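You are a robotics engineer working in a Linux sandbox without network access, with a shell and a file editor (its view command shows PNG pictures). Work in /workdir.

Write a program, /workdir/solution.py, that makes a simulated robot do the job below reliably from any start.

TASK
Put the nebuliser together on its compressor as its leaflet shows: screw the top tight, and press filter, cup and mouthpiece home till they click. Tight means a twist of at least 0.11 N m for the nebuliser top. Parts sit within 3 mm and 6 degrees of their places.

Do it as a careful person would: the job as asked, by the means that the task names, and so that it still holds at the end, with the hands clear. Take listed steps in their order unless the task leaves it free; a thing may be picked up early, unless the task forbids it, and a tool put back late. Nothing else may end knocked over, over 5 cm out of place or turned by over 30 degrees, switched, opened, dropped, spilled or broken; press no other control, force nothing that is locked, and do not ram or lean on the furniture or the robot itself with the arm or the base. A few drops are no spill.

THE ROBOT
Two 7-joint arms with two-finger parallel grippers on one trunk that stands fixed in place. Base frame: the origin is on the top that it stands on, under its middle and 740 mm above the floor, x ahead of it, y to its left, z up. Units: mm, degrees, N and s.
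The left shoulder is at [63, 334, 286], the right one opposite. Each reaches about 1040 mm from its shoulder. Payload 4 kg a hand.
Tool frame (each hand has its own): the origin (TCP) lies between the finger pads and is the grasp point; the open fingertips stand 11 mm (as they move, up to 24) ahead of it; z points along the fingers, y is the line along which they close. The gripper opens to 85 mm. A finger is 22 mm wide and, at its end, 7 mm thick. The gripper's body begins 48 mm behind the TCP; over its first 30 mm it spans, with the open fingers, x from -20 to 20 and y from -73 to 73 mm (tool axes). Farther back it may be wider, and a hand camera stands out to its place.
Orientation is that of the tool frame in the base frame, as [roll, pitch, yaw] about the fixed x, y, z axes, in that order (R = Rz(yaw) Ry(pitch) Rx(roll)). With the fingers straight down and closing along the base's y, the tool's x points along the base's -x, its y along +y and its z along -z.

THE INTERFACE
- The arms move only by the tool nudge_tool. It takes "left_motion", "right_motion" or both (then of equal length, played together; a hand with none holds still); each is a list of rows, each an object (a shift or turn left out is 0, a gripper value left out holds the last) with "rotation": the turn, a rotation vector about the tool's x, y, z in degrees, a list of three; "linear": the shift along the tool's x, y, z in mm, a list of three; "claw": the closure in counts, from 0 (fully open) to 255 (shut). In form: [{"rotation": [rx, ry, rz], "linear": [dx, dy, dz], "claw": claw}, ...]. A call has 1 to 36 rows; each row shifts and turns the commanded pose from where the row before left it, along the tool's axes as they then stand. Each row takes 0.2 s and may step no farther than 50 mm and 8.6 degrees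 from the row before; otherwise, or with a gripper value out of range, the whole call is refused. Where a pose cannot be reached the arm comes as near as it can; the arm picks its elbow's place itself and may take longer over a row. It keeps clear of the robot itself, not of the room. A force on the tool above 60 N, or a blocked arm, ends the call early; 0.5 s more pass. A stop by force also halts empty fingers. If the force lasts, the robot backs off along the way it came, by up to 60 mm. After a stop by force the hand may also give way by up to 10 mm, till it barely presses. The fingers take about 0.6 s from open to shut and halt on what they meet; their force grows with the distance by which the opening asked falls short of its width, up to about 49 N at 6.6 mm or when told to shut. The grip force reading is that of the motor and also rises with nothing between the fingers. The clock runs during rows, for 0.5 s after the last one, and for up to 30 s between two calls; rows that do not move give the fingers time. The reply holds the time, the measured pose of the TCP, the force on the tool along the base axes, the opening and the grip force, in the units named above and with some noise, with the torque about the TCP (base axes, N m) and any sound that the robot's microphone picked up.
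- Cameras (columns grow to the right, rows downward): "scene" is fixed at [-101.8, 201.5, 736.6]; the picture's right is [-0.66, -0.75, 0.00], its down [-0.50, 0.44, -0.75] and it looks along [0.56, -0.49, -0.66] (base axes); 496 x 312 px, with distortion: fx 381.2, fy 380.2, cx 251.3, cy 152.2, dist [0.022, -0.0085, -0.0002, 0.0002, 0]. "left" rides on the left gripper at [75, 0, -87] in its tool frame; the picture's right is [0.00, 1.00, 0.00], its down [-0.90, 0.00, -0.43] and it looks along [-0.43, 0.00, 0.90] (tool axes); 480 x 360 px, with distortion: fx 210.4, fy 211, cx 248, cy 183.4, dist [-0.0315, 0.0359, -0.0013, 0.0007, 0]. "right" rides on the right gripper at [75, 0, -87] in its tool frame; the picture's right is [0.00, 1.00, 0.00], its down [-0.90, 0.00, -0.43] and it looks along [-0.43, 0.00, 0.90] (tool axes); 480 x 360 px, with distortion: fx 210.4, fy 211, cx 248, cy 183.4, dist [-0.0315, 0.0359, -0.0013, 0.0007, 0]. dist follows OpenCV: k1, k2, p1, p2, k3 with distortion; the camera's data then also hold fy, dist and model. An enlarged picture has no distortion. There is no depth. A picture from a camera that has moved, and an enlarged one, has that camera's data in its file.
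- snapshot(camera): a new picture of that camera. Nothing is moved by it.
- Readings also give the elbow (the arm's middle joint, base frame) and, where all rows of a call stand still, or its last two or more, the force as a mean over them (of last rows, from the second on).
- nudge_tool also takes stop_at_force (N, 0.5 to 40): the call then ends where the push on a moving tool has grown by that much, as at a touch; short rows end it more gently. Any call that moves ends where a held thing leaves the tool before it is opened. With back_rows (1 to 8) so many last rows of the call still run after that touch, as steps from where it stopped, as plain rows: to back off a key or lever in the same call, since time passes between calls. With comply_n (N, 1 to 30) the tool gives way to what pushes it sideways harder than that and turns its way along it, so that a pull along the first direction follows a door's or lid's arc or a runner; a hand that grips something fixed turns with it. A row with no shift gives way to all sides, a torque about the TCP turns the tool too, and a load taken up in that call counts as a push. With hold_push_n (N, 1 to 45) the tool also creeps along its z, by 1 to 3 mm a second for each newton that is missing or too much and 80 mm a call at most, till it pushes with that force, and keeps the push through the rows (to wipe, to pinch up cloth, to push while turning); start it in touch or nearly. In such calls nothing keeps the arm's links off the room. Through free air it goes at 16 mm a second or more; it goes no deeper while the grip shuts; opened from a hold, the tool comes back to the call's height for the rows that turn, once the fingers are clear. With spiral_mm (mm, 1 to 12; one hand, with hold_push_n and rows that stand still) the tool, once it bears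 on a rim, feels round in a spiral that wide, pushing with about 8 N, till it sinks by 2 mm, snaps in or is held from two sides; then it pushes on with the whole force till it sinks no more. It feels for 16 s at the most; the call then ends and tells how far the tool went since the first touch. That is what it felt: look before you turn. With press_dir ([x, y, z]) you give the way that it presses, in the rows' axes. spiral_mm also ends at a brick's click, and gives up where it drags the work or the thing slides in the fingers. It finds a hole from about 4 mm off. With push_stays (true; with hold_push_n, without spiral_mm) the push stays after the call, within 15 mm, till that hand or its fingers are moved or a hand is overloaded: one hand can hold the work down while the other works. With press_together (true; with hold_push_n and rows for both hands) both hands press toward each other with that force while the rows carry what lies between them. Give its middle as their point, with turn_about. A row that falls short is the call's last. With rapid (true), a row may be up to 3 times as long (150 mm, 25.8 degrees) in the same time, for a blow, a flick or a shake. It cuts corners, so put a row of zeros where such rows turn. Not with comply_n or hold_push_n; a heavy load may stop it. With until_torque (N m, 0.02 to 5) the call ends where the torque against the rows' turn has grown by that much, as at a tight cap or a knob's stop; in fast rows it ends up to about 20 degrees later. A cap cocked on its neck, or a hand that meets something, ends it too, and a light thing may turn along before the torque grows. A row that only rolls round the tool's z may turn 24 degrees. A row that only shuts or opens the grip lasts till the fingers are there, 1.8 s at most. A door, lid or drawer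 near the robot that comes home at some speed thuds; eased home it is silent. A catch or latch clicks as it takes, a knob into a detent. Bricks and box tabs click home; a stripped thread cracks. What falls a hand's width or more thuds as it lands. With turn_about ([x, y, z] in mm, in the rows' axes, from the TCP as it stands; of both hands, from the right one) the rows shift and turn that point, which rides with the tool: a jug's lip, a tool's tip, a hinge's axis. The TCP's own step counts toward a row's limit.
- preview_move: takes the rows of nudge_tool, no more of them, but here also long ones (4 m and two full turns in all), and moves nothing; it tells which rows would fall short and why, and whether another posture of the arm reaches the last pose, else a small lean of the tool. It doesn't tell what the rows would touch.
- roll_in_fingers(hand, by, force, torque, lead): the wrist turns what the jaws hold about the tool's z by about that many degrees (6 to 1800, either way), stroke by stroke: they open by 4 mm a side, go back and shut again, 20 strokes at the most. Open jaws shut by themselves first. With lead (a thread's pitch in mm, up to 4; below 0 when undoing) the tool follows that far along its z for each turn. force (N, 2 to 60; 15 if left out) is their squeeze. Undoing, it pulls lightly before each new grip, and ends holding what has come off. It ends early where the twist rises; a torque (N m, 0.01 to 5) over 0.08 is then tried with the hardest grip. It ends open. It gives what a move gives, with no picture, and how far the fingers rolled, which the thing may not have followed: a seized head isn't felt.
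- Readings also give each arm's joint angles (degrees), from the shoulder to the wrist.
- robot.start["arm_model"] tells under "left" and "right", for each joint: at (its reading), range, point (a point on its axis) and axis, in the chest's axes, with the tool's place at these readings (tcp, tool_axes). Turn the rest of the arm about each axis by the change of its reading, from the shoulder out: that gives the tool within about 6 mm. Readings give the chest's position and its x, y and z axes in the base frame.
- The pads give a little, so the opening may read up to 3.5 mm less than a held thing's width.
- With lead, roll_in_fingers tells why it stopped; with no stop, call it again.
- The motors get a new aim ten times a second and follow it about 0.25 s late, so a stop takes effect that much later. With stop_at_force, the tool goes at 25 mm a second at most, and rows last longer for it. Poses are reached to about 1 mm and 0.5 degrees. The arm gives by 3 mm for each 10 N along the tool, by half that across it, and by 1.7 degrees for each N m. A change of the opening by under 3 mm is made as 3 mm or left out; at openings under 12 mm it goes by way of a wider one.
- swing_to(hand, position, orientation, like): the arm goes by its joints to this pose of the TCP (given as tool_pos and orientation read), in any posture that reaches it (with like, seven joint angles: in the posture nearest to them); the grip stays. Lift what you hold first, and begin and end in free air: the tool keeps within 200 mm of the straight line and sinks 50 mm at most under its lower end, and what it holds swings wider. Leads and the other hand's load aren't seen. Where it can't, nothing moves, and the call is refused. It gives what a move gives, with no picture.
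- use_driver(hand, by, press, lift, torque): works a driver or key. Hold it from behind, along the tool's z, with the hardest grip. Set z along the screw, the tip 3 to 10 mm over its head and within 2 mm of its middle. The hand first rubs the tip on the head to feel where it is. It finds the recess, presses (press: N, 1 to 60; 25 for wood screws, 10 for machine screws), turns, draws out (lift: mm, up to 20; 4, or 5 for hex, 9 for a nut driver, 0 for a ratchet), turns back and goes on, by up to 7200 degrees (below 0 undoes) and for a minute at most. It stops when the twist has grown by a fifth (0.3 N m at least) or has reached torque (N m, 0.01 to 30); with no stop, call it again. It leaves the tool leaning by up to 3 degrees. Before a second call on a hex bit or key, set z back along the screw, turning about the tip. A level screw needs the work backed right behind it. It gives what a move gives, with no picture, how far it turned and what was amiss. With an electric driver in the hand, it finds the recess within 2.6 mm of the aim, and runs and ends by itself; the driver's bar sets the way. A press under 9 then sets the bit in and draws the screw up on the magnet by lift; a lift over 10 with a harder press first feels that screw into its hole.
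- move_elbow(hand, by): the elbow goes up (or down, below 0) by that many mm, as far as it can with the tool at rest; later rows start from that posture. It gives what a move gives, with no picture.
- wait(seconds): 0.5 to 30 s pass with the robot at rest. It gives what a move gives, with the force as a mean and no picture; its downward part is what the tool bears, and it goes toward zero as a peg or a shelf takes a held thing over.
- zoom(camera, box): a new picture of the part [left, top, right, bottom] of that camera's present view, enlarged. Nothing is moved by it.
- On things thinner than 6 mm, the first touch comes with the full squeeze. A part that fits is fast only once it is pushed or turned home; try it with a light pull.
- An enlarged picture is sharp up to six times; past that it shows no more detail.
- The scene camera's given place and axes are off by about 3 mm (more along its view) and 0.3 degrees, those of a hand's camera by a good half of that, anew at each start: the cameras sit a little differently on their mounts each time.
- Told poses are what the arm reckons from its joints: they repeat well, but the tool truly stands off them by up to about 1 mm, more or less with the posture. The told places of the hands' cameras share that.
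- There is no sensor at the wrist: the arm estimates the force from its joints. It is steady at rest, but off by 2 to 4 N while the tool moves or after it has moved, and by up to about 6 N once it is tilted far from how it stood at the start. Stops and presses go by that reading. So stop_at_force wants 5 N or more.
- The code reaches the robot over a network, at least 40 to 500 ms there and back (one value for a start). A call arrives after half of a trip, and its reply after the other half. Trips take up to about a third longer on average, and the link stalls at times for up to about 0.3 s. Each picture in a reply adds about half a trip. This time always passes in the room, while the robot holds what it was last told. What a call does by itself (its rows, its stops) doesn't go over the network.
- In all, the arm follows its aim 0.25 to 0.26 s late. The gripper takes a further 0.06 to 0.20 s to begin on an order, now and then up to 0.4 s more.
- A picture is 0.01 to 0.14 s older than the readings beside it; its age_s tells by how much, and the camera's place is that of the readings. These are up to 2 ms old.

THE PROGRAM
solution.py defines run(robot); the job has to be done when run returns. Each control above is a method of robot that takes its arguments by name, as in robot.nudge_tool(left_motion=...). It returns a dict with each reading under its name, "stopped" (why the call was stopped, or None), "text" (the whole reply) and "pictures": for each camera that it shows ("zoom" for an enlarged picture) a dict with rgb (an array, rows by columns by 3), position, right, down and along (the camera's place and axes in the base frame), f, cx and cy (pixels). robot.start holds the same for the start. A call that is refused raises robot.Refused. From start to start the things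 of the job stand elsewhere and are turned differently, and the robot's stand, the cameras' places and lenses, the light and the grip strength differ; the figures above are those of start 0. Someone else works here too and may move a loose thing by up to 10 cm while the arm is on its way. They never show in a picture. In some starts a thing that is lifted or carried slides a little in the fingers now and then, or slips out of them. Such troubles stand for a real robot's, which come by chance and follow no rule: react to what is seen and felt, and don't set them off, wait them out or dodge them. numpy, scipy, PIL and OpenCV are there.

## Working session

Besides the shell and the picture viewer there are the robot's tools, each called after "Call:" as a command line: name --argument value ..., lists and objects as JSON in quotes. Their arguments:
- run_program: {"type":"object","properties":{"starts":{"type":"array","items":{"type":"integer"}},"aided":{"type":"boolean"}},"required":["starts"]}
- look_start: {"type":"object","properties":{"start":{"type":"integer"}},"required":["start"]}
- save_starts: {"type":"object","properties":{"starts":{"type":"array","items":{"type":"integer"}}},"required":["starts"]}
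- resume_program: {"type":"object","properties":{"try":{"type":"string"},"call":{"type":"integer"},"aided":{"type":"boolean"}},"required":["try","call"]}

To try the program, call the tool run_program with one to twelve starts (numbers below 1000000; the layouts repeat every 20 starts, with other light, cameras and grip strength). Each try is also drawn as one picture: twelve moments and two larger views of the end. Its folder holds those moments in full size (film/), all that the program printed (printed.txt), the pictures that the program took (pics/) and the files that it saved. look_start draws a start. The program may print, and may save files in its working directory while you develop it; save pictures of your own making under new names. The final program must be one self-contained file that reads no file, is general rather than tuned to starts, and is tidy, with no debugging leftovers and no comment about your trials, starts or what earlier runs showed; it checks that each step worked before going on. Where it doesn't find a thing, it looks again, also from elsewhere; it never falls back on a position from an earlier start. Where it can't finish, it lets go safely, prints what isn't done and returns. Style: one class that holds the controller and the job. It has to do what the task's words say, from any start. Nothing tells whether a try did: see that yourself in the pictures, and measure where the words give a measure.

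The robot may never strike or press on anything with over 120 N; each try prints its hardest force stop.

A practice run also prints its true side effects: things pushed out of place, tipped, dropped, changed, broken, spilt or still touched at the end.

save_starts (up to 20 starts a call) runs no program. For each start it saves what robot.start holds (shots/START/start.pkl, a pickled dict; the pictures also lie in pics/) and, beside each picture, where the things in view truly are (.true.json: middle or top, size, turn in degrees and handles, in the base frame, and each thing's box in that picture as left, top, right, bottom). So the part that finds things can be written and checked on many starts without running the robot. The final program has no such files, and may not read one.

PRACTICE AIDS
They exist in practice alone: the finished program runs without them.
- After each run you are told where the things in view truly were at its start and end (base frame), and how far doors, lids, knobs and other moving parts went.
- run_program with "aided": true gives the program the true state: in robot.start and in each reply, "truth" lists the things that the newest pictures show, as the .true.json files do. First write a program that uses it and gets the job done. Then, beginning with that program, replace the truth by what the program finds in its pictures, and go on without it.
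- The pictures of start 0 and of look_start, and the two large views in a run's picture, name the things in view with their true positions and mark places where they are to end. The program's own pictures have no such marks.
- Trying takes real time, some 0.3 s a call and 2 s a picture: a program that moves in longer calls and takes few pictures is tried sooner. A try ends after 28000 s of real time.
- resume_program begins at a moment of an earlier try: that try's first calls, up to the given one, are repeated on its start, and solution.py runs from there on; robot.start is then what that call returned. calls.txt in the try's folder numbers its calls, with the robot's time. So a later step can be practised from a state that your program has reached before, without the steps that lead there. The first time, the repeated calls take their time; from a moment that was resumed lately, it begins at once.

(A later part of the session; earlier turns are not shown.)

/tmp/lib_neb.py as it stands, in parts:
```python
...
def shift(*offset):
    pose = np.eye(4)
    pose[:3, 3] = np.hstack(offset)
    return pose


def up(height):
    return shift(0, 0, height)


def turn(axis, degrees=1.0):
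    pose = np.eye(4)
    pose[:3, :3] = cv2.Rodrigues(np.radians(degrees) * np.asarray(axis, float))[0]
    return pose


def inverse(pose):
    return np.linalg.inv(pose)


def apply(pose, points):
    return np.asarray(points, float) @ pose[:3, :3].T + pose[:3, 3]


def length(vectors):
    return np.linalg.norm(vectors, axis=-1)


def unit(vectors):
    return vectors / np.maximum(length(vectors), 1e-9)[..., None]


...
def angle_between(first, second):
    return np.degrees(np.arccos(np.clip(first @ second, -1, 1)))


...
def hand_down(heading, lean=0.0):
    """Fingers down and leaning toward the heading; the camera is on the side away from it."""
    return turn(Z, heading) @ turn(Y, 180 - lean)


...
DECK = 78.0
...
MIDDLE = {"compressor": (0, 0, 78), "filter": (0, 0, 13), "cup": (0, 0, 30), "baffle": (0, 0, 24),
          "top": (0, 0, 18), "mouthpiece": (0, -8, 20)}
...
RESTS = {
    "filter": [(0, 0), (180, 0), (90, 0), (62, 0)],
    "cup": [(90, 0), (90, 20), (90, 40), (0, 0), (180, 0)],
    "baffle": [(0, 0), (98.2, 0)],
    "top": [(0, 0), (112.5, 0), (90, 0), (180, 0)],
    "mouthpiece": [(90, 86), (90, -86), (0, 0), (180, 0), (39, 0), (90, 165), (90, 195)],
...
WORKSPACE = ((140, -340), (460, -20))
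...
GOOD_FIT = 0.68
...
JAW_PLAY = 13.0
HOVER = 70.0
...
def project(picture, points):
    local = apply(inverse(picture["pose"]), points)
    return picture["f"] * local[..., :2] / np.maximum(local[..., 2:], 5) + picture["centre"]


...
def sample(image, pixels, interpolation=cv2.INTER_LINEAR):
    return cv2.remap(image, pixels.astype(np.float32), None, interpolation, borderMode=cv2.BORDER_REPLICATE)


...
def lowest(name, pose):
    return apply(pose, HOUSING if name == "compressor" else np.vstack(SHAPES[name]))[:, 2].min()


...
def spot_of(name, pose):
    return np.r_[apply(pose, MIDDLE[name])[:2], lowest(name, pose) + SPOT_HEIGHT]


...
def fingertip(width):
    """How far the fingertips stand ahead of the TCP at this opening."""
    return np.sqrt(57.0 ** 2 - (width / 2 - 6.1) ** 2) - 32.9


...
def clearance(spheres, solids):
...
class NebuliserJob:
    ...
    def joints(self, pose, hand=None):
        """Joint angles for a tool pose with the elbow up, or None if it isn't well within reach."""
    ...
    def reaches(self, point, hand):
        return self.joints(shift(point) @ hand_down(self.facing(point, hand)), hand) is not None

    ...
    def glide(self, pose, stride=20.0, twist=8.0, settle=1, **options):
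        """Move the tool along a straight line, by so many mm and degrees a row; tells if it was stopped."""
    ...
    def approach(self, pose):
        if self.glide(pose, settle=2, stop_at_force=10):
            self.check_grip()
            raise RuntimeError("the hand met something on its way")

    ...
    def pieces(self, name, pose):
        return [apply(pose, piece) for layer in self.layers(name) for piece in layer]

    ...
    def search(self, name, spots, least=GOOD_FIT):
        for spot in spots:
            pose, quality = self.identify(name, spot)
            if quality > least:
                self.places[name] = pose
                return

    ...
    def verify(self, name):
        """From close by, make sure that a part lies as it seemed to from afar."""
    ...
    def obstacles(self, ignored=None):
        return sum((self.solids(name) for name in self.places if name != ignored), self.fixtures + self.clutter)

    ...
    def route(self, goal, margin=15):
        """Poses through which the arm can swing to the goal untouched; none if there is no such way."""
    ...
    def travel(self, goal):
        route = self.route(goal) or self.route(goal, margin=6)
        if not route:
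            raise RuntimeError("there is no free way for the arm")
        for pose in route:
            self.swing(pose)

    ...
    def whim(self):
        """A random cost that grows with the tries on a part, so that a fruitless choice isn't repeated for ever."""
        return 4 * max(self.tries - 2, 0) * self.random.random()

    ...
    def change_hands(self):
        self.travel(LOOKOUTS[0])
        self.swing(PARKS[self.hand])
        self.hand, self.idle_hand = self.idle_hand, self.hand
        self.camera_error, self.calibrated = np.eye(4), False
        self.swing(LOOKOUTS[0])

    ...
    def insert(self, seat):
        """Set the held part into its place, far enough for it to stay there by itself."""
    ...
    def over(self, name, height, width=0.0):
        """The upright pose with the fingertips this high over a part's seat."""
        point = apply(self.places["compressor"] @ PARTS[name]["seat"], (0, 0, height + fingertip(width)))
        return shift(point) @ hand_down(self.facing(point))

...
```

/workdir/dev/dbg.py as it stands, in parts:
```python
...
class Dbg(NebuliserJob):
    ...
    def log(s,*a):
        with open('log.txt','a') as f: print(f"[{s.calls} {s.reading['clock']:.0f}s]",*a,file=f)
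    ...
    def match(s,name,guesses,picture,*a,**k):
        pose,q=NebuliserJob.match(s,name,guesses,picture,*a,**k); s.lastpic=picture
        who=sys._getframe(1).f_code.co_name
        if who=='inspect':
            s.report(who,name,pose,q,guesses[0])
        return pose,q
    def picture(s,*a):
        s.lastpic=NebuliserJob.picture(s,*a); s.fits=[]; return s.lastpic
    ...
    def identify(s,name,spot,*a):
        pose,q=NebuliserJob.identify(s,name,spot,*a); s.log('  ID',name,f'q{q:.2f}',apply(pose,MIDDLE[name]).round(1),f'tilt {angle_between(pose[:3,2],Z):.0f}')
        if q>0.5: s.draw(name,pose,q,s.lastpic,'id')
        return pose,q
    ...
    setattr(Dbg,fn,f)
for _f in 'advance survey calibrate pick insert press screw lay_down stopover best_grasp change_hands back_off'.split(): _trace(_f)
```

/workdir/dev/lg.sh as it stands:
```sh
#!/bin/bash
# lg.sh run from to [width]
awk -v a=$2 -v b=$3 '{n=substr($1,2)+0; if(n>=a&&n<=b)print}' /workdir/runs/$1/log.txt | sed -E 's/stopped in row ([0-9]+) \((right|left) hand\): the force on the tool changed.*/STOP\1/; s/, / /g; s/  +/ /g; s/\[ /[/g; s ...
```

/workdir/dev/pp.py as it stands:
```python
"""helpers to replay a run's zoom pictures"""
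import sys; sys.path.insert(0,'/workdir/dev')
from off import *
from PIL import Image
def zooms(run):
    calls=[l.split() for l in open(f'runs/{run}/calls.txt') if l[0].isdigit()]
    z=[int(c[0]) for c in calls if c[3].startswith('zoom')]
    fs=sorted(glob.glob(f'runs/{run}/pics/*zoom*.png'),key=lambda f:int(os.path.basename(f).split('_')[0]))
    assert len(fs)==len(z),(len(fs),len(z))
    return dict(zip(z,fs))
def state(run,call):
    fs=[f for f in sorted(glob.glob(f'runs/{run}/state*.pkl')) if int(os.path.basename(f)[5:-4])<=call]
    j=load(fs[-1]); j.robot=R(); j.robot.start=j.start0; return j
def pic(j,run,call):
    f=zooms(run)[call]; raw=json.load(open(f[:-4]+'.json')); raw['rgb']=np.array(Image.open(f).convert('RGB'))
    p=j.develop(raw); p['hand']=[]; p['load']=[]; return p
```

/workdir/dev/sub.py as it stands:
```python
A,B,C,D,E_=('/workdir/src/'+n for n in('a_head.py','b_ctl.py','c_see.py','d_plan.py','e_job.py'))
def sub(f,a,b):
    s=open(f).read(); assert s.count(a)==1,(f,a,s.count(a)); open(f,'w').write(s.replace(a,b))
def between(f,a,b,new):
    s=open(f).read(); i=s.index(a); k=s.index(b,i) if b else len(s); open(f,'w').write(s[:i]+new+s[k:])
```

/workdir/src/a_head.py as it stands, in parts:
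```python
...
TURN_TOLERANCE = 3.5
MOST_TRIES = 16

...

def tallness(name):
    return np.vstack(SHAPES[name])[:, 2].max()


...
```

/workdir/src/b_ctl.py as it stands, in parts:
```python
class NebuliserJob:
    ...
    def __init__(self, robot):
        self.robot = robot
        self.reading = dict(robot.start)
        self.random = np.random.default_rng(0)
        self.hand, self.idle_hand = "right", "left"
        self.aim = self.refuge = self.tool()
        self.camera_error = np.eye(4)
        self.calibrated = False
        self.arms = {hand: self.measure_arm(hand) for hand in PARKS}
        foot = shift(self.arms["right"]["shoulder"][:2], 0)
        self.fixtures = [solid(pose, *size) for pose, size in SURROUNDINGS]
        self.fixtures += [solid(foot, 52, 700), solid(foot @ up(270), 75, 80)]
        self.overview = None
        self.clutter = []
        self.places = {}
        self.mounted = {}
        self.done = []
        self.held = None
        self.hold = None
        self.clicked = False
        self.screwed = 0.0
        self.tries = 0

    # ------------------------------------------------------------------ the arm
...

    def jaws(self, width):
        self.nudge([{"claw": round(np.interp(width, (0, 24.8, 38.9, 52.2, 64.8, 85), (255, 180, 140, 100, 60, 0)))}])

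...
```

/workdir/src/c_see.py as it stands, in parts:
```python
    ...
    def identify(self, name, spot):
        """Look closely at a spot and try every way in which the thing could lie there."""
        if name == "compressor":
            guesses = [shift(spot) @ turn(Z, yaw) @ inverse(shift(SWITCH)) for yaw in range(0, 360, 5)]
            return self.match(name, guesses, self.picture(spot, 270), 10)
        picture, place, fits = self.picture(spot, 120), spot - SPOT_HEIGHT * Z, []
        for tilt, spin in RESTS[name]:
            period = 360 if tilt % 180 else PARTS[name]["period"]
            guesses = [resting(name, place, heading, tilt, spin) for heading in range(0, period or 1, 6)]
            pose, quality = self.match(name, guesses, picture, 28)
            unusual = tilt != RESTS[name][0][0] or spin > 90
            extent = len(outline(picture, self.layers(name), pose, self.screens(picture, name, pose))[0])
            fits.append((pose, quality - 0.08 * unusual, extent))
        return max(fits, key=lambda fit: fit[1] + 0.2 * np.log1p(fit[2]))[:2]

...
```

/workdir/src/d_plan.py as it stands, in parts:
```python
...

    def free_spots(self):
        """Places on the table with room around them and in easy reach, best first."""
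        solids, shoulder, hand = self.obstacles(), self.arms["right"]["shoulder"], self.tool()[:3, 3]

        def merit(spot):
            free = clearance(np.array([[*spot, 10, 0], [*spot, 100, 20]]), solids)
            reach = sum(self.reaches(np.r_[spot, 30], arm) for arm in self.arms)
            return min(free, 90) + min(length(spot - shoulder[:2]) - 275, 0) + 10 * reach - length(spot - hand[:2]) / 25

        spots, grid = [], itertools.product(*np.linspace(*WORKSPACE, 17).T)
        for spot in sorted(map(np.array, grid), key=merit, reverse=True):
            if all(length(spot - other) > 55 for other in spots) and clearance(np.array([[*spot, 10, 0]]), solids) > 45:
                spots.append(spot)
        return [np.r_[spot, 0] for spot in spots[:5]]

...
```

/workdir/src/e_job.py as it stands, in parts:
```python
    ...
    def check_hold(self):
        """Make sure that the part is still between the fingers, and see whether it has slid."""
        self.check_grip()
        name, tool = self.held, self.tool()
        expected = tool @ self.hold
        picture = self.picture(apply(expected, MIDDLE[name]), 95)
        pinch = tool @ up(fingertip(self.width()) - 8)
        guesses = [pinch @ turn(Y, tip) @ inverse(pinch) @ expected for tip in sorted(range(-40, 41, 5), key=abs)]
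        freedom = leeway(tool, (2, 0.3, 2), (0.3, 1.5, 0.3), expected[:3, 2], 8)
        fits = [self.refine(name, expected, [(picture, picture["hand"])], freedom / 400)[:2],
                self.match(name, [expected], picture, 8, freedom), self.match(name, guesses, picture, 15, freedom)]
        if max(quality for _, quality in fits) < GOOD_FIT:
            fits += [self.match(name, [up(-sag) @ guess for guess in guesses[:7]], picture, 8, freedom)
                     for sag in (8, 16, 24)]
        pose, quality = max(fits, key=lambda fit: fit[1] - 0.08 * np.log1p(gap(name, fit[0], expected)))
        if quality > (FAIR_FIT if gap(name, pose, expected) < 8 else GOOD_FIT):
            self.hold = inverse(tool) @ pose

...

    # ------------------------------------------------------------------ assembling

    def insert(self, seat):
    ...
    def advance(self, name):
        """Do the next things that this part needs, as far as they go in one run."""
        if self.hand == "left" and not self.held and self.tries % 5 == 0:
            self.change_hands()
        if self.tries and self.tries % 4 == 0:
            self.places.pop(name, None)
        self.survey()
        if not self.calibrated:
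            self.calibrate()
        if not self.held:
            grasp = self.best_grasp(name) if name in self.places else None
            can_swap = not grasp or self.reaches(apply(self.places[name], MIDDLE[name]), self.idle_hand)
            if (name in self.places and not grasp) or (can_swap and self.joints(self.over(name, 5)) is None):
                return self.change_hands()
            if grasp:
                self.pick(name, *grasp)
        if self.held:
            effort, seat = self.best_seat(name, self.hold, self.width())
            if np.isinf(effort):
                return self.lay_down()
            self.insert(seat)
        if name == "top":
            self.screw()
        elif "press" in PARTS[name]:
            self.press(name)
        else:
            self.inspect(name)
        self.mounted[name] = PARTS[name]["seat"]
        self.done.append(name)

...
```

View /workdir/view/a.png

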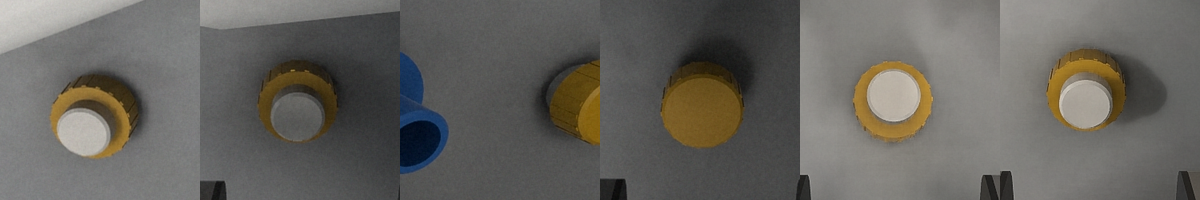

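```bash
cd /workdir && dev/lg.sh 032_start47 462 470 165 | grep -E "hold|conf top" | tail -3; python3 - <<'E'
import sys; sys.path.insert(0,'dev')
from sub import *
sub(A,'''def tallness(name):''','''def shows_wrong_end(picture, pose):
    """Whether the filter would show its yellow cap where the picture has its white felt, or the reverse."""
    facing = unit(apply(inverse(pose), picture["pose"][:3, 3]))[2]
    end = apply(pose, [[(0, 0, tallness("filter") * (facing > 0))]])
    red, green, blue = sample(picture["tone"], project(picture, end))[0, 0]
    return abs(facing) > 0.5 and (min(red, green) - blue > 0.35) != (facing > 0)


def tallness(name):''')
sub(C,'''            unusual = tilt != RESTS[name][0][0] or spin > 90
''','''            quality -= 0.08 * (tilt != RESTS[name][0][0] or spin > 90)
            quality -= 0.3 * (name == "filter" and shows_wrong_end(picture, pose))
''')
sub(C,'fits.append((pose, quality - 0.08 * unusual, extent))','fits.append((pose, quality, extent))')
sub(E_,'''        if max(quality for _, quality in fits) < GOOD_FIT:
            fits += [self.match(name, [up(-sag) @ guess for guess in guesses[:7]], picture, 8, freedom)
                     for sag in (8, 16, 24)]
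''','''        if max(quality for _, quality in fits) < GOOD_FIT:
            away = unit(apply(expected, MIDDLE[name]) - picture["pose"][:3, 3])
            fits += [self.match(name, [shift(slide * away) @ guess for guess in guesses[:7]], picture, 18, freedom)
                     for slide in (-16, -8, 8, 16, 24)]
''')
sub(D,'''    def free_spots(self):''','''    def best_shove(self, name):
        """First and last pose of a push with the shut fingers that gives a part more room, or None."""
        place, solids, choices = self.places[name], self.obstacles(name), []
        corners = np.vstack(self.pieces(name, place))
        points, tip = np.c_[corners, np.zeros(len(corners))], spot_of(name, place) - 7 * Z
        for heading, distance in itertools.product(range(0, 360, 15), (30, 60, 90)):
            way = turn(Z, heading)[:, 0]
            free = [clearance(points + share * distance * way, solids) for share in (0, 0.25, 0.5, 1)]
            if min(free) < min(free[0] - 3, 5):
                continue
            start = tip + (((corners - tip) @ way[:3]).min() - 18) * way[:3]
            stray = length((tip + distance * way[:3])[:2] - np.mean(WORKSPACE, axis=0))
            for yaw, lean in itertools.product(range(0, 360, 90), (0, 25)):
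                tools = [shift(start + share * (distance + 8) * way[:3]) @ hand_down(heading + yaw, lean)
                         @ up(-fingertip(0)) for share in (0, 0.5, 1)]
                effort = max(self.effort(tool, -JAW_PLAY, solids) for tool in tools)
                choices.append((effort + (stray + distance) / 8 - min(free[-1], 40) + self.whim(), tools[::2]))
        best = [ends for cost, ends in sorted(choices, key=lambda choice: choice[0])[:4] if np.isfinite(cost)]
        return next((ends for ends in best if self.route(ends[0] @ up(-HOVER))), None)

    def free_spots(self):''')
sub(E_,'''    # ------------------------------------------------------------------ assembling
''','''    def shove(self, name, first, last):
        self.jaws(0)
        self.travel(first @ up(-HOVER))
        self.verify(name)
        self.approach(first)
        del self.places[name]
        self.glide(last, stride=3, stop_at_force=8)
        self.glide(shift(5 * unit(first[:3, 3] - last[:3, 3])) @ self.aim)
        self.withdraw()

    def get_at(self, name):
        """A part can't be grasped: try with the other hand, and failing that, push it into the open."""
        shove = self.stumped and lowest(name, self.places[name]) < DECK / 2 and self.best_shove(name)
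        self.stumped = not shove
        if shove:
            self.shove(name, *shove)
        else:
            self.change_hands()

    # ------------------------------------------------------------------ assembling
''')
sub(E_,'''        self.held = None
        self.glide(self.aim @ up(-HOVER))
        self.refuge = self.aim
''','''        self.held = None
        self.withdraw()
''')
sub(B,'''    def jaws(self, width):''','''    def withdraw(self):
        self.glide(self.aim @ up(-HOVER))
        self.refuge = self.aim

    def jaws(self, width):''')
sub(B,'''        self.tries = 0
''','''        self.stumped = False
        self.tries = 0
''')
sub(E_,'''            can_swap = not grasp or self.reaches(apply(self.places[name], MIDDLE[name]), self.idle_hand)
            if (name in self.places and not grasp) or (can_swap and self.joints(self.over(name, 5)) is None):
                return self.change_hands()
''','''            if name in self.places and not grasp:
                return self.get_at(name)
            self.stumped = False
            can_swap = not grasp or self.reaches(apply(self.places[name], MIDDLE[name]), self.idle_hand)
            if can_swap and self.joints(self.over(name, 5)) is None:
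                return self.change_hands()
''')
sub(A,'MOST_TRIES = 16','MOST_TRIES = 20')
E
sed -i "s/change_hands back_off'/change_hands back_off shove'/" dev/dbg.py
cat > dev/x8.py <<'E'
from pp import *
import time
for run,calls in(('032_start68',(53,57,70,74,104,120,141,186,199)),('032_start47',(63,67,85,98,203,216,239))):
    import re
    L=open(f'runs/{run}/log.txt').read()
    for c in calls:
        m=re.search(r'\[%d \d+s\]\s+ID (\w+) q([\d.]+) \[([^]]*)\] tilt (\d+)'%c,L); p=np.array(m[3].split(),float)
        j=state(run,c); j.held=None; j.places.pop('filter',None); P=pic(j,run,c); j.picture=lambda *a:P
        pose,q=j.identify('filter',np.r_[p[:2],16+78*(p[2]>50)]); print(c,m[2],m[4],'->',round(q,2),round(angle_between(pose[:3,2],Z)),end=' | ')
    print()
for c in (285,310,330):
    j=state('032_start68',c); print(j.hand,j.tries,list(j.places))
    if 'cup' in j.places:
        t=time.time(); s=j.best_shove('cup'); print(time.time()-t, s and [(x[:3,3],x[:3,2]) for x in s], j.places['cup'][:3,2:].T)
E
python3 dev/x8.py; ls runs/032_start68/state* | sed -n 20,34p | xargs -n1 basename | xargs
```

```text
[464] FIT conf top q0.89 [0.3 -0.2 0.1] [0. 0. -0.] err [0.4 0.4 -0.3] tilt 0/0
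[466] FIT conf top q0.94 [0.1 0.2 -0. ] [0. -0. -0.] err [0.5 0.6 -0.4] tilt 0/0
[468] FIT hold top q0.86 [0.1 -0. -0.1] [-0. -0. 0.] err [0.3 0.4 0.3] tilt 0/0
53 0.80 0 -> 0.67 180 | 57 0.71 0 -> 0.68 180 | 70 0.84 0 -> 0.73 180 | 74 0.68 0 -> 0.67 180 | 104 0.79 0 -> 0.78 180 | 120 0.73 180 -> 0.74 180 | 141 0.78 90 -> 0.78 90 | 186 0.83 0 -> 0.83 0 | 199 0.81 0 -> 0.8 0 | 
63 0.77 0 -> 0.46 62 | 67 0.74 0 -> 0.7 180 | 85 0.80 0 -> 0.78 180 | 98 0.73 0 -> 0.68 180 | 203 0.92 0 -> 0.7 180 | 216 0.71 180 -> 0.72 180 | 239 0.81 90 -> 0.81 90 | 
right 2 ['mouthpiece', 'top', 'baffle', 'compressor']
left 3 ['mouthpiece', 'top', 'baffle', 'compressor', 'cup']
0.7642555236816406 [(array([ 381.2, -194.8,   32.7]), array([-0.,  0., -1.])), (array([ 417.9, -185. ,   32.7]), array([-0.,  0., -1.]))] [[   0.7    0.7    0. ]
 [ 409.8 -203.    18.8]]
right 4 ['baffle', 'mouthpiece', 'top', 'compressor', 'cup']
0.874542236328125 [(array([ 386.2, -205.7,   32.5]), array([-0.1,  0.4, -0.9])), (array([ 422.9, -195.9,   32.5]), array([-0.1,  0.4, -0.9]))] [[   0.7    0.7    0. ]
 [ 412.3 -204.2   20.8]]
state296.pkl state321.pkl state357.pkl state388.pkl state414.pkl state437.pkl state464.pkl state487.pkl state516.pkl state535.pkl state570.pkl state579.pkl state596.pkl state606.pkl state626.pkl
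```

```bash
cd /workdir && ls && wc -l src/* && cat dev/build.sh dev/full.py && cat src/a_head.py
```

```text
dev
old
pics
runs
shots
solution.py
src
start0
view
  396 src/a_head.py
  145 src/b_ctl.py
  210 src/c_see.py
  160 src/d_plan.py
  331 src/e_job.py
 1242 total
#!/bin/bash
# usage: build.sh script [state.pkl]
cd /workdir; cat src/[a-e]_*.py dev/dbg.py > solution.py
[ -n "$2" ] && echo "BLOB='$(base64 -w0 $2)'" >> solution.py || echo "BLOB=None" >> solution.py
cat $1 >> solution.py; python3 -c "import solution"
def run(robot):
    Dbg(robot).run()
"""Assemble the nebuliser on its compressor: filter, cup, baffle, top, mouthpiece.

Things are located by fitting their outlines to pictures of the working hand's camera.
Poses are 4 x 4 matrices in the base frame, in mm and degrees. A part's own frame has
its origin under its middle and z along its axis, as it stands in the finished device.
"""
import contextlib
import itertools

import cv2
import numpy as np
from scipy.spatial.transform import Rotation

X, Y, Z = np.eye(3)


def shift(*offset):
    pose = np.eye(4)
    pose[:3, 3] = np.hstack(offset)
    return pose


def up(height):
    return shift(0, 0, height)


def turn(axis, degrees=1.0):
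    pose = np.eye(4)
    pose[:3, :3] = cv2.Rodrigues(np.radians(degrees) * np.asarray(axis, float))[0]
    return pose


def inverse(pose):
    return np.linalg.inv(pose)


def apply(pose, points):
    return np.asarray(points, float) @ pose[:3, :3].T + pose[:3, 3]


def length(vectors):
    return np.linalg.norm(vectors, axis=-1)


def unit(vectors):
    return vectors / np.maximum(length(vectors), 1e-9)[..., None]


def bearing(vector):
    return np.degrees(np.arctan2(vector[1], vector[0]))


def angle_between(first, second):
    return np.degrees(np.arccos(np.clip(first @ second, -1, 1)))


def rotation_vector(pose):
    return Rotation.from_matrix(pose[:3, :3]).as_rotvec(degrees=True)


def hand_down(heading, lean=0.0):
    """Fingers down and leaning toward the heading; the camera is on the side away from it."""
    return turn(Z, heading) @ turn(Y, 180 - lean)


def righted(tool, share):
    """The tool pose with this share of its lean taken out."""
    lean = unit(np.cross(Z, tool[:3, 2])) * angle_between(tool[:3, 2], -Z)
    return tool @ turn(lean @ tool[:3, :3], share)


def departures(tool, height, aside=(0, 0, 0)):
    """Ways to leave a pose for a journey at this height: at once, after rising, or after righting the hand."""
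    rise, moved = max(height - tool[2, 3], 0), shift(aside) @ tool
    ways = [[]]
    if rise > 15:
        ways.append([up(rise) @ tool])
    if angle_between(tool[:3, 2], -Z) > 16:
        ways.append([up(min(rise, 20)) @ righted(moved, 0.5), up(rise) @ righted(moved, 1)])
    return ways


def lathe(*profile, sides=40, centre=(0, 0), phase=0):
    """Corners of the convex solid with these (radius, height) rings."""
    angles = np.radians(phase + np.arange(sides) * 360 / sides)
    ring = np.c_[np.cos(angles), np.sin(angles), np.zeros(sides)]
    return np.vstack([radius * ring + (*centre, height) for radius, height in profile])


def block(centre, half, rounding=0.0):
    """Corners of a box, with rounded edges if asked."""
    angles = np.radians(np.linspace(0, 90, 5 if rounding else 1))
    bulge = np.array([(np.cos(a) * np.cos(b), np.sin(a) * np.cos(b), np.sin(b)) for a in angles for b in angles])
    corner = np.array(half) + rounding * (bulge - 1)
    return np.vstack([centre + signs * corner for signs in itertools.product((-1, 1), repeat=3)])


# Each thing as a union of convex pieces.
DECK = 78.0
HOUSING = block((0, 0, DECK / 2), (80, 60, DECK / 2), 12)
SWITCH = (44, 29, 79.4)
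SHAPES = {
    "compressor": [lathe((20.8, 78), (20.8, 92), sides=6, centre=(-36, -8), phase=30),
                   lathe((13, 78), (13, 86.9), centre=(44, -16)), block(SWITCH, (11.9, 6.9, 1.4), 0.6)],
    "filter": [lathe((8.5, 0), (8.5, 8)), lathe((13.3, 8), (13.3, 20), (12.3, 21))],
    "cup": [lathe((15.2, 0), (15.2, 15), sides=6), lathe((14.6, 15), (19, 19.7), (19, 57), (18.2, 58))],
    "baffle": [lathe((13.4, 0), (13.4, 2), (7.4, 12.2)), lathe((7.4, 12.2), (7.4, 25.2), (5.9, 30.4)),
               lathe((5.9, 30.4), (5.9, 53.5), (4.5, 56))],
    "top": [lathe((22.5, 0), (22.5, 16)), lathe((10.9, 16), (10.9, 44), (9.6, 45))],
    "mouthpiece": [lathe((14.5, 0), (14.5, 31), (10.5, 36)), block((0, -21, 27), (10.7, 21, 5), 3)],
}
MIDDLE = {"compressor": (0, 0, 78), "filter": (0, 0, 13), "cup": (0, 0, 30), "baffle": (0, 0, 24),
          "top": (0, 0, 18), "mouthpiece": (0, -8, 20)}

# The ways in which a part can lie on the table: (tilt of its axis, spin about it).
RESTS = {
    "filter": [(0, 0), (180, 0), (90, 0), (62, 0)],
    "cup": [(90, 0), (90, 20), (90, 40), (0, 0), (180, 0)],
    "baffle": [(0, 0), (98.2, 0)],
    "top": [(0, 0), (112.5, 0), (90, 0), (180, 0)],
    "mouthpiece": [(90, 86), (90, -86), (0, 0), (180, 0), (39, 0), (90, 165), (90, 195)],
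}

# The parts in the leaflet's order.
#   seat    pose on the compressor
#   entry   height over the seat at which the part first meets what takes it
#   play    height over the seat below which it has gone in
#   sunk    how many of its pieces are then out of sight
#   period  turn after which it fits again, 0 if it is round
#   rock    tilt from which it safely falls back onto its foot
#   press   opening of the fingers that press it home
#   grips   (point on the part, width, how far the fingertips pass the point, headings if not any will do)
PARTS = {
    "filter": {"seat": shift(44, -16, 78.5), "entry": 9, "play": 5, "sunk": 1, "period": 0, "rock": 15, "press": 0,
               "grips": [((0, 0, 14.5), 27, 7, None)]},
    "cup": {"seat": shift(-36, -8, 78) @ turn(Z, 30), "entry": 14, "play": 8, "sunk": 1, "period": 60, "rock": 10,
            "press": 28, "grips": [((0, 0, 39), 38, 9, None)]},
    "baffle": {"seat": shift(-36, -8, 98), "entry": 38, "play": 5, "sunk": 2, "period": 0, "rock": 15,
               "grips": [((0, 0, 49), 12, 6, None)]},
    "top": {"seat": shift(-36, -8, 124.5), "entry": 12, "play": 8, "sunk": 0, "period": 0, "rock": 28,
            "grips": [((0, 0, 9), 45, 7, None), ((0, 0, 35), 22, 8, None)]},
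    "mouthpiece": {"seat": shift(-36, -8, 151.5), "entry": 18, "play": 14, "sunk": 0, "period": 360, "rock": 15,
                   "press": 0, "grips": [((0, 1, 20), 28, 9, (75, 105, 255, 285)), ((0, -13.7, 25), 56, 7, (0, 180))]},
}
CUP_FACET = 30.0
THREAD_TURN = 540.0
THREAD_LEAD = 3.0
TIGHT_TWIST = 0.5
SEATING_PUSH = 22.0
PRESS_LIMIT = 52.0
WOBBLY_HEIGHT = 8.0
PLACE_TOLERANCE = 2.5
TURN_TOLERANCE = 3.5
MOST_TRIES = 20

TABLE = ((-20, 570), (-520, 170))
WORKSPACE = ((140, -340), (460, -20))
# What the hands keep out of: the trunk, the camera's mast, the wall and the workplace on the left.
SURROUNDINGS = [(shift(0, 0, 0), (72, 45, 130)), (shift(-40, 20, 0), (60, 45, 1000)),
                (shift(850, 0, 0), (200, 1500, 1500)), (shift(0, 480, 0), (1500, 200, 1500)),
                (shift(0, 330, 0), (1500, 200, 90)), (shift(564, 330, 43) @ turn(Y, 28), (100, 260, 205))]
PARKS = {"left": shift(330, 380, 400) @ hand_down(70), "right": shift(250, -640, 400) @ hand_down(150)}
LOOKOUTS = [shift(400, -200, 320) @ hand_down(180), shift(230, -110, 290) @ hand_down(180),
            shift(290, -360, 290) @ hand_down(180), shift(330, 0, 310) @ hand_down(200),
            shift(400, -350, 310) @ hand_down(120), shift(170, -130, 260) @ hand_down(240)]
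MAX_ZOOM = 6.0
SPOT_HEIGHT = 16.0
SURE_FIT = 0.76
GOOD_FIT = 0.68
FAIR_FIT = 0.5
JAW_PLAY = 13.0
HOVER = 70.0
LIFT = 35.0


def project(picture, points):
    local = apply(inverse(picture["pose"]), points)
    return picture["f"] * local[..., :2] / np.maximum(local[..., 2:], 5) + picture["centre"]


def sight(picture, pixel, height):
    """The point at this height that the pixel shows."""
    origin = picture["pose"][:3, 3]
    ray = picture["pose"][:3, :3] @ np.r_[(pixel - picture["centre"]) / picture["f"], 1]
    return origin + ray * (height - origin[2]) / min(ray[2], -1e-3)


def sample(image, pixels, interpolation=cv2.INTER_LINEAR):
    return cv2.remap(image, pixels.astype(np.float32), None, interpolation, borderMode=cv2.BORDER_REPLICATE)


def outline(picture, layers, pose, screens=(), spacing=4.0):
    """Points, pixels and outward normals along the visible outlines, and the share that is visible.

    Each layer is a union of convex pieces and hides the layers after it; screens hide them all.
    """
    def hull(corners):
        pixels = project(picture, corners)
        order = cv2.convexHull(pixels.astype(np.float32), returnPoints=False)[:, 0]
        order = np.r_[order, order[0]]
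        sides = np.diff(pixels[order], axis=0)
        normals = unit(sides[:, ::-1] * (1, -1))
        return corners[order], np.r_[0, np.cumsum(length(sides))], normals, (pixels[order[1:]] * normals).sum(1)

    hulls = [hull(corners) for corners in screens]
    found = []
    for layer in layers:
        own = [hull(apply(pose, corners)) for corners in layer]
        hulls += own
        for corners, run, normals, _ in own:
            stations = np.arange(0, run[-1], max(spacing, run[-1] / 400))
            points = np.column_stack([np.interp(stations, run, column) for column in corners.T])
            pixels = project(picture, points)
            seen = ((pixels > 4) & (pixels < picture["size"] - 5)).all(1)
            outer = np.ones(len(points), bool)
            for index, (other, _, sides, offsets) in enumerate(hulls):
                if other is not corners:
                    keep = seen if index < len(screens) else outer
                    keep &= (pixels @ sides.T - offsets).max(1) > 1
            facing = normals[np.searchsorted(run, stations, "right") - 1]
            found.append(np.c_[points, pixels, facing, seen][outer])
    found = np.vstack(found)
    visible = found[found[:, 7] > 0]
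    return visible[:, :3], visible[:, 3:5], visible[:, 5:7], len(visible) / len(found)


def nearest_edges(picture, pixels, normals, reach):
    """How far along each normal the likeliest edge lies, and how surely it is one and not a shadow's."""
    steps = np.arange(-reach - 5, reach + 5.1, 0.5)
    profile = sample(picture["tone"], pixels[:, None] + steps[:, None] * normals[:, None], cv2.INTER_CUBIC)
    slope = length(profile[:, 4:] - profile[:, :-4]) / (2 * picture["grain"])
    before, here, after, steps = slope[:, 7:-9], slope[:, 8:-8], slope[:, 9:-7], steps[10:-10]
    crisp = (here >= np.maximum(before, after)) * (here - 2 * np.minimum(slope[:, :-16], slope[:, 16:]))
    merit = np.minimum(crisp, 8 + 0.05 * crisp) * np.exp(-(steps / reach) ** 2)
    best = np.arange(len(pixels)), merit.argmax(1)
    bend = np.minimum(before[best] - 2 * here[best] + after[best], -1e-6)
    misses = steps[best[1]] + np.clip((before[best] - after[best]) / (4 * bend), -0.5, 0.5)
    return misses, np.clip(crisp[best] / 2 - 0.25, 0, 1)


def edge_maps(picture):
    """Evidence of crisp edges at a third of the picture's size, for eight directions of the normal."""
    across, down = (cv2.Sobel(picture["tone"], -1, *order, scale=0.125) for order in ((1, 0), (0, 1)))
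    angles = np.arange(8, dtype=np.float32) * np.pi / 8
    slopes = [length(np.cos(angle) * across + np.sin(angle) * down) / picture["grain"] for angle in angles]
    maps = []
    for index, slope in enumerate(slopes):
        soft = cv2.morphologyEx(slope, cv2.MORPH_OPEN, cv2.getStructuringElement(cv2.MORPH_ELLIPSE, (9, 9)))
        evidence = np.clip((slope - 2 * soft - 1.5 * slopes[index - 4] - 1) / 3, 0, 1)
        evidence = cv2.dilate(cv2.GaussianBlur(evidence, (0, 0), 1), np.ones((5, 5)))
        maps.append(cv2.GaussianBlur(evidence, (0, 0), 2)[::3, ::3])
    return maps


def tint(picture, name):
    """How much each pixel looks like the thing, or like its switch for the compressor."""
    colour = picture["tone"] - np.log(cv2.medianBlur(picture["rgb"], 75) + np.float32(25))
    red, green, blue = np.moveaxis(colour, 2, 0)
    if name in ("compressor", "baffle"):
        return green - np.maximum(red, blue)
    if name == "filter":
        return np.minimum(red, green) - blue
    if name == "top":
        return blue - np.maximum(red, green)
    if name == "clutter":
        return np.ptp(colour, axis=2) - 0.3
    vivid = cv2.dilate(np.uint8(np.ptp(colour, axis=2) > 0.4), np.ones((7, 7)))
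    return np.minimum(length(cv2.Laplacian(picture["tone"], -1, ksize=3)), 0.25) * (1 - vivid)


def shows_wrong_end(picture, pose):
    """Whether the filter would show its yellow cap where the picture has its white felt, or the reverse."""
    facing = unit(apply(inverse(pose), picture["pose"][:3, 3]))[2]
    end = apply(pose, [[(0, 0, tallness("filter") * (facing > 0))]])
    red, green, blue = sample(picture["tone"], project(picture, end))[0, 0]
    return abs(facing) > 0.5 and (min(red, green) - blue > 0.35) != (facing > 0)


def tallness(name):
    return np.vstack(SHAPES[name])[:, 2].max()


def lowest(name, pose):
    return apply(pose, HOUSING if name == "compressor" else np.vstack(SHAPES[name]))[:, 2].min()


def grounded(name, pose):
    """The pose, brought into touch with the table or the compressor's deck if it is nearly so."""
    drop = min(-lowest(name, pose), DECK - lowest(name, pose), key=abs)
    return up(drop) @ pose if abs(drop) < 5 else pose


def resting(name, place, heading, tilt, spin):
    """The pose of a part that lies on this place with its middle over it."""
    pose = shift(place) @ turn(Z, heading) @ turn(X, tilt) @ turn(Z, spin) @ inverse(shift(MIDDLE[name]))
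    return up(place[2] - lowest(name, pose)) @ pose


def spot_of(name, pose):
    return np.r_[apply(pose, MIDDLE[name])[:2], lowest(name, pose) + SPOT_HEIGHT]


def levelled(name, pose):
    """The pose without that turn about its own axis which makes no odds to the fingers."""
    if PARTS[name]["period"] == 360:
        return pose
    return pose @ turn(Z, bearing(pose[2] if abs(pose[2, 2]) < 0.99 else pose[0]))


def gap(name, first, second):
    """How far apart two poses put a thing, at the point where they differ most."""
    corners = np.vstack(SHAPES[name])
    return length(apply(first, corners) - apply(second, corners)).max()


def leeway(frame, shifts, turns, axis=Z, spin=0.0):
    """Covariance of a pose: spreads along and about the frame's axes, and about one more axis."""
    spread = np.zeros((6, 7))
    spread[:3, :3] = frame[:3, :3] * shifts
    spread[3:, 3:] = np.c_[frame[:3, :3] * turns, axis * spin]
    return spread @ spread.T


def fingertip(width):
    """How far the fingertips stand ahead of the TCP at this opening."""
    return np.sqrt(57.0 ** 2 - (width / 2 - 6.1) ** 2) - 32.9


def lowest_fingertip(tool, width):
    return apply(tool, block((0, 0, fingertip(width)), (11, width / 2 + 10, 0)))[:, 2].min()


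def hand_blocks(width):
    """The pieces of the gripper that its camera sees, in the tool frame."""
    half, tip = width / 2, fingertip(width)
    finger = [block((0, half + 6, tip - 19), (11.5, 6.8, 20)), block((0, half + 18, tip - 58), (18, 22, 20))]
    return finger + [piece * (1, -1, 1) for piece in finger] + [block((0, 0, -62), (20, 45, 14))]


def hand_spheres(width):
    """Spheres (x, y, z, radius) in the tool frame that cover the hand, its cameras and the wrist."""
    half, tip = width / 2, fingertip(width)
    finger = [(x, half + 3.5, tip - z, 3.5) for x in (-8, 0, 8) for z in (3, 11, 19, 27, 35)]
    finger += [(0, half + 6.5, tip - z, 7) for z in (13, 23, 33)]
    finger += [(0, half + 15, tip - 50, 18), (0, (half + 70) / 2, tip / 2 - 58, 22), (0, 55, -68, 23)]
    body = [(0, 0, -72, 25), (0, 28, -85, 28), (0, -28, -85, 28), (-40, 0, -104, 28), (80, 0, -102, 26)]
    body += [(58, y, -155, 28) for y in (-25, 0, 25)] + [(0, 0, -z, 52) for z in range(135, 320, 36)]
    return np.array(finger + [(x, -y, z, radius) for x, y, z, radius in finger] + body)


def solid(pose, *size):
    """An obstacle about this pose: a cylinder (radius, half height) or a box (three half sizes)."""
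    return inverse(pose), np.array(size, float)


def bounding_solid(pose, corners):
    middle, half = (corners.max(0) + corners.min(0)) / 2, np.ptp(corners, axis=0) / 2
    is_round = abs(half[0] - half[1]) < 0.15 * half[0]
    return solid(pose @ shift(middle), *((half[:2].max(), half[2]) if is_round else half))


def clearance(spheres, solids):
    least = np.inf
    for into, size in solids:
        local = np.abs(apply(into, spheres[:, :3]))
        if len(size) == 2:
            local = np.column_stack([np.hypot(local[:, 0], local[:, 1]), local[:, 2]])
        beyond = local - size
        distance = length(np.maximum(beyond, 0)) + np.minimum(beyond.max(1), 0)
        least = min(least, (distance - spheres[:, 3]).min())
    return least


def releases(name, hold, width):
    """The attitudes in which a part held so can be let go on the table: (cost, tilt of its rest, pose), best first."""
    grasp, rock, spheres = inverse(hold), PARTS[name]["rock"], hand_spheres(width + JAW_PLAY)
    across = grasp[:3, 1] if abs(grasp[2, 1]) < 0.7 else grasp[:3, 0]
    rolls = [0] if PARTS[name]["period"] == 360 else [-bearing(across), 180 - bearing(across)]

    def touching(tool):
        """The part's pose when it or the hand first touches the table, and how far it then has to fall."""
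        pose = tool @ hold
        floor, hand = lowest(name, pose), (apply(tool, spheres[:, :3])[:, 2] - spheres[:, 3]).min() - 1
        return shift(-apply(pose, MIDDLE[name])[:2], -min(floor, hand)) @ pose, floor - hand

    found = [(200, 180, touching(hand_down(0))[0])]
    for (tilt, spin), roll, tip in itertools.product(RESTS[name], rolls, (0, -rock / 2, rock / 2, -rock, rock)):
        tool = resting(name, np.zeros(3), 0, tilt, spin + roll) @ grasp @ turn(Y, tip)
        strain = angle_between(tool[:3, 2], -Z) ** 2 / 200 + 60 * abs(tool[2, 1])
        if strain < 30:
            pose, fall = touching(tool)
            if fall < 3:
                found.append((strain + 0.7 * tilt + 0.8 * abs(tip), tilt, pose))
    return sorted(found, key=lambda release: release[0])
```

```bash
cd /workdir && cat src/b_ctl.py
```

```text
class NebuliserJob:
    """One arm does the work while the other waits aside. A step that fails raises RuntimeError."""

    def __init__(self, robot):
        self.robot = robot
        self.reading = dict(robot.start)
        self.random = np.random.default_rng(0)
        self.hand, self.idle_hand = "right", "left"
        self.aim = self.refuge = self.tool()
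        self.camera_error = np.eye(4)
        self.calibrated = False
        self.arms = {hand: self.measure_arm(hand) for hand in PARKS}
        foot = shift(self.arms["right"]["shoulder"][:2], 0)
        self.fixtures = [solid(pose, *size) for pose, size in SURROUNDINGS]
        self.fixtures += [solid(foot, 52, 700), solid(foot @ up(270), 75, 80)]
        self.overview = None
        self.clutter = []
        self.places = {}
        self.mounted = {}
        self.done = []
        self.held = None
        self.hold = None
        self.clicked = False
        self.screwed = 0.0
        self.stumped = False
        self.tries = 0

    # ------------------------------------------------------------------ the arm

    def order(self, control, **arguments):
        try:
            reply = getattr(self.robot, control)(**arguments)
        except self.robot.Refused as refusal:
            raise RuntimeError(f"{control} was refused: {refusal}") from refusal
        self.reading.update(reply)
        self.clicked |= any(sound in reply["text"].partition("heard:")[2] for sound in ("snap", "click"))
        return reply

    def sense(self, quantity):
        return np.array(self.reading[f"{self.hand}_{quantity}"])

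    def width(self):
        return float(self.sense("width"))

    def tool(self, hand=None):
        hand = hand or self.hand
        pose = shift(self.reading[f"{hand}_tool_pos"])
        pose[:3, :3] = Rotation.from_euler("xyz", self.reading[f"{hand}_orientation"], degrees=True).as_matrix()
        return pose

    def chain(self, joints, hand=None):
        """How each link is moved from the arm model's posture, and last the pose of the tool."""
        model = self.robot.start["arm_model"][hand or self.hand]
        links = [shift(self.robot.start["chest position"])]
        for angle, start, point, axis in zip(joints, model["at"], np.array(model["point"]), model["axis"]):
            joint = turn(axis, angle - start)
            joint[:3, 3] = point - joint[:3, :3] @ point
            links.append(links[-1] @ joint)
        tool = shift(model["tcp"])
        tool[:3, :3] = np.transpose(model["tool_axes"])
        return links[1:] + [links[-1] @ tool]

    def measure_arm(self, hand):
        """Link lengths and senses of the joints, taken from the arm standing straight up, and its camera."""
        model = self.robot.start["arm_model"][hand]
        *links, tool = self.chain(np.zeros(7), hand)
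        points = np.array([apply(link, point) for link, point in zip(links, model["point"])])
        senses = [np.sign((link[:3, :3] @ axis).sum()) for link, axis in zip(links, model["axis"])]
        lens = self.develop(self.robot.start["pictures"][hand])
        return {"shoulder": np.r_[points[0, :2], points[1, 2]], "lengths": np.diff([*points[1::2, 2], tool[2, 3]]),
                "senses": np.array(senses), "flange": tool[:3, :3], "range": np.array(model["range"]),
                "lens": lens, "mount": inverse(self.tool(hand)) @ lens["pose"]}

    def joints(self, pose, hand=None):
        """Joint angles for a tool pose with the elbow up, or None if it isn't well within reach."""
        arm = self.arms[hand or self.hand]
        upper, fore, wrist = arm["lengths"]
        reach = pose[:3, 3] - wrist * pose[:3, 2] - arm["shoulder"]
        cosine = (reach @ reach - upper ** 2 - fore ** 2) / (2 * upper * fore)
        if abs(cosine) > 0.95:
            return None
        elbow = np.degrees(np.arccos(cosine))
        shoulder = angle_between(unit(reach), Z) - bearing((upper + fore * cosine, fore * np.sqrt(1 - cosine ** 2)))
        rest = (turn(Z, bearing(reach)) @ turn(Y, shoulder + elbow))[:3, :3].T @ pose[:3, :3] @ arm["flange"].T
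        joints = arm["senses"] * (bearing(reach), shoulder, 0, elbow, bearing(rest[:, 2]),
                                  angle_between(rest[:, 2], Z), bearing(rest[2] * (-1, 1, 1)))
        within = (joints > arm["range"][:, 0] + 3).all() and (joints < arm["range"][:, 1] - 3).all()
        return joints if within and abs(joints[5]) > 10 and abs(joints[0]) < 125 else None

    def facing(self, point, hand=None):
        """The heading of a hand over this point with its wrist in the middle of its range."""
        return bearing(self.arms[hand or self.hand]["shoulder"] - point)

    def reaches(self, point, hand):
        return self.joints(shift(point) @ hand_down(self.facing(point, hand)), hand) is not None

    def swing(self, goal, hand=None):
        """Go through free air by the joints, in legs over which none of them turns far."""
        hand = hand or self.hand
        start, end = np.array(self.reading[f"{hand}_joint angles"]), self.joints(goal, hand)
        postures = np.linspace(start, end, int(np.abs(end - start).max() / 75) + 2)[1:]
        for posture, pose in zip(postures, [self.chain(posture, hand)[-1] for posture in postures[:-1]] + [goal]):
            angles = Rotation.from_matrix(pose[:3, :3]).as_euler("xyz", degrees=True)
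            reply = self.order("swing_to", hand=hand, position=pose[:3, 3].tolist(), orientation=angles.tolist(),
                               like=posture.tolist())
            if hand == self.hand:
                self.aim = self.refuge = self.tool() if reply["stopped"] else pose
            if reply["stopped"]:
                self.check_grip()
                raise RuntimeError(f"the {hand} arm was stopped on its way")

    def glide(self, pose, stride=20.0, twist=8.0, settle=1, **options):
        """Move the tool along a straight line, by so many mm and degrees a row; tells if it was stopped."""
        motion = inverse(self.aim) @ pose
        spin = rotation_vector(motion)
        count = int(np.clip(np.ceil(max(length(motion[:3, 3]) / stride, length(spin) / twist)), 1, 36 - settle))
        rows = [{"linear": (turn(spin, -index / count) @ motion[:, 3] / count)[:3].tolist(),
                 "rotation": (spin / count).tolist()} for index in range(count)]
        reply = self.nudge(rows + [{}] * settle, **options)
        self.aim = self.tool() if reply["stopped"] or "out of reach" in reply["text"] else pose
        return bool(reply["stopped"])

    def nudge(self, rows, **options):
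        return self.order("nudge_tool", **{f"{self.hand}_motion": rows}, **options)

    def approach(self, pose):
        if self.glide(pose, settle=2, stop_at_force=10):
            self.check_grip()
            raise RuntimeError("the hand met something on its way")

    def withdraw(self):
        self.glide(self.aim @ up(-HOVER))
        self.refuge = self.aim

    def jaws(self, width):
        self.nudge([{"claw": round(np.interp(width, (0, 24.8, 38.9, 52.2, 64.8, 85), (255, 180, 140, 100, 60, 0)))}])

    def gripping(self):
        return self.width() > 5 and self.sense("gripper_force") > 8

    def check_grip(self):
        if self.held and not self.gripping():
            name, self.held = self.held, None
            raise RuntimeError(f"the {name} has slipped out of the hand")
```

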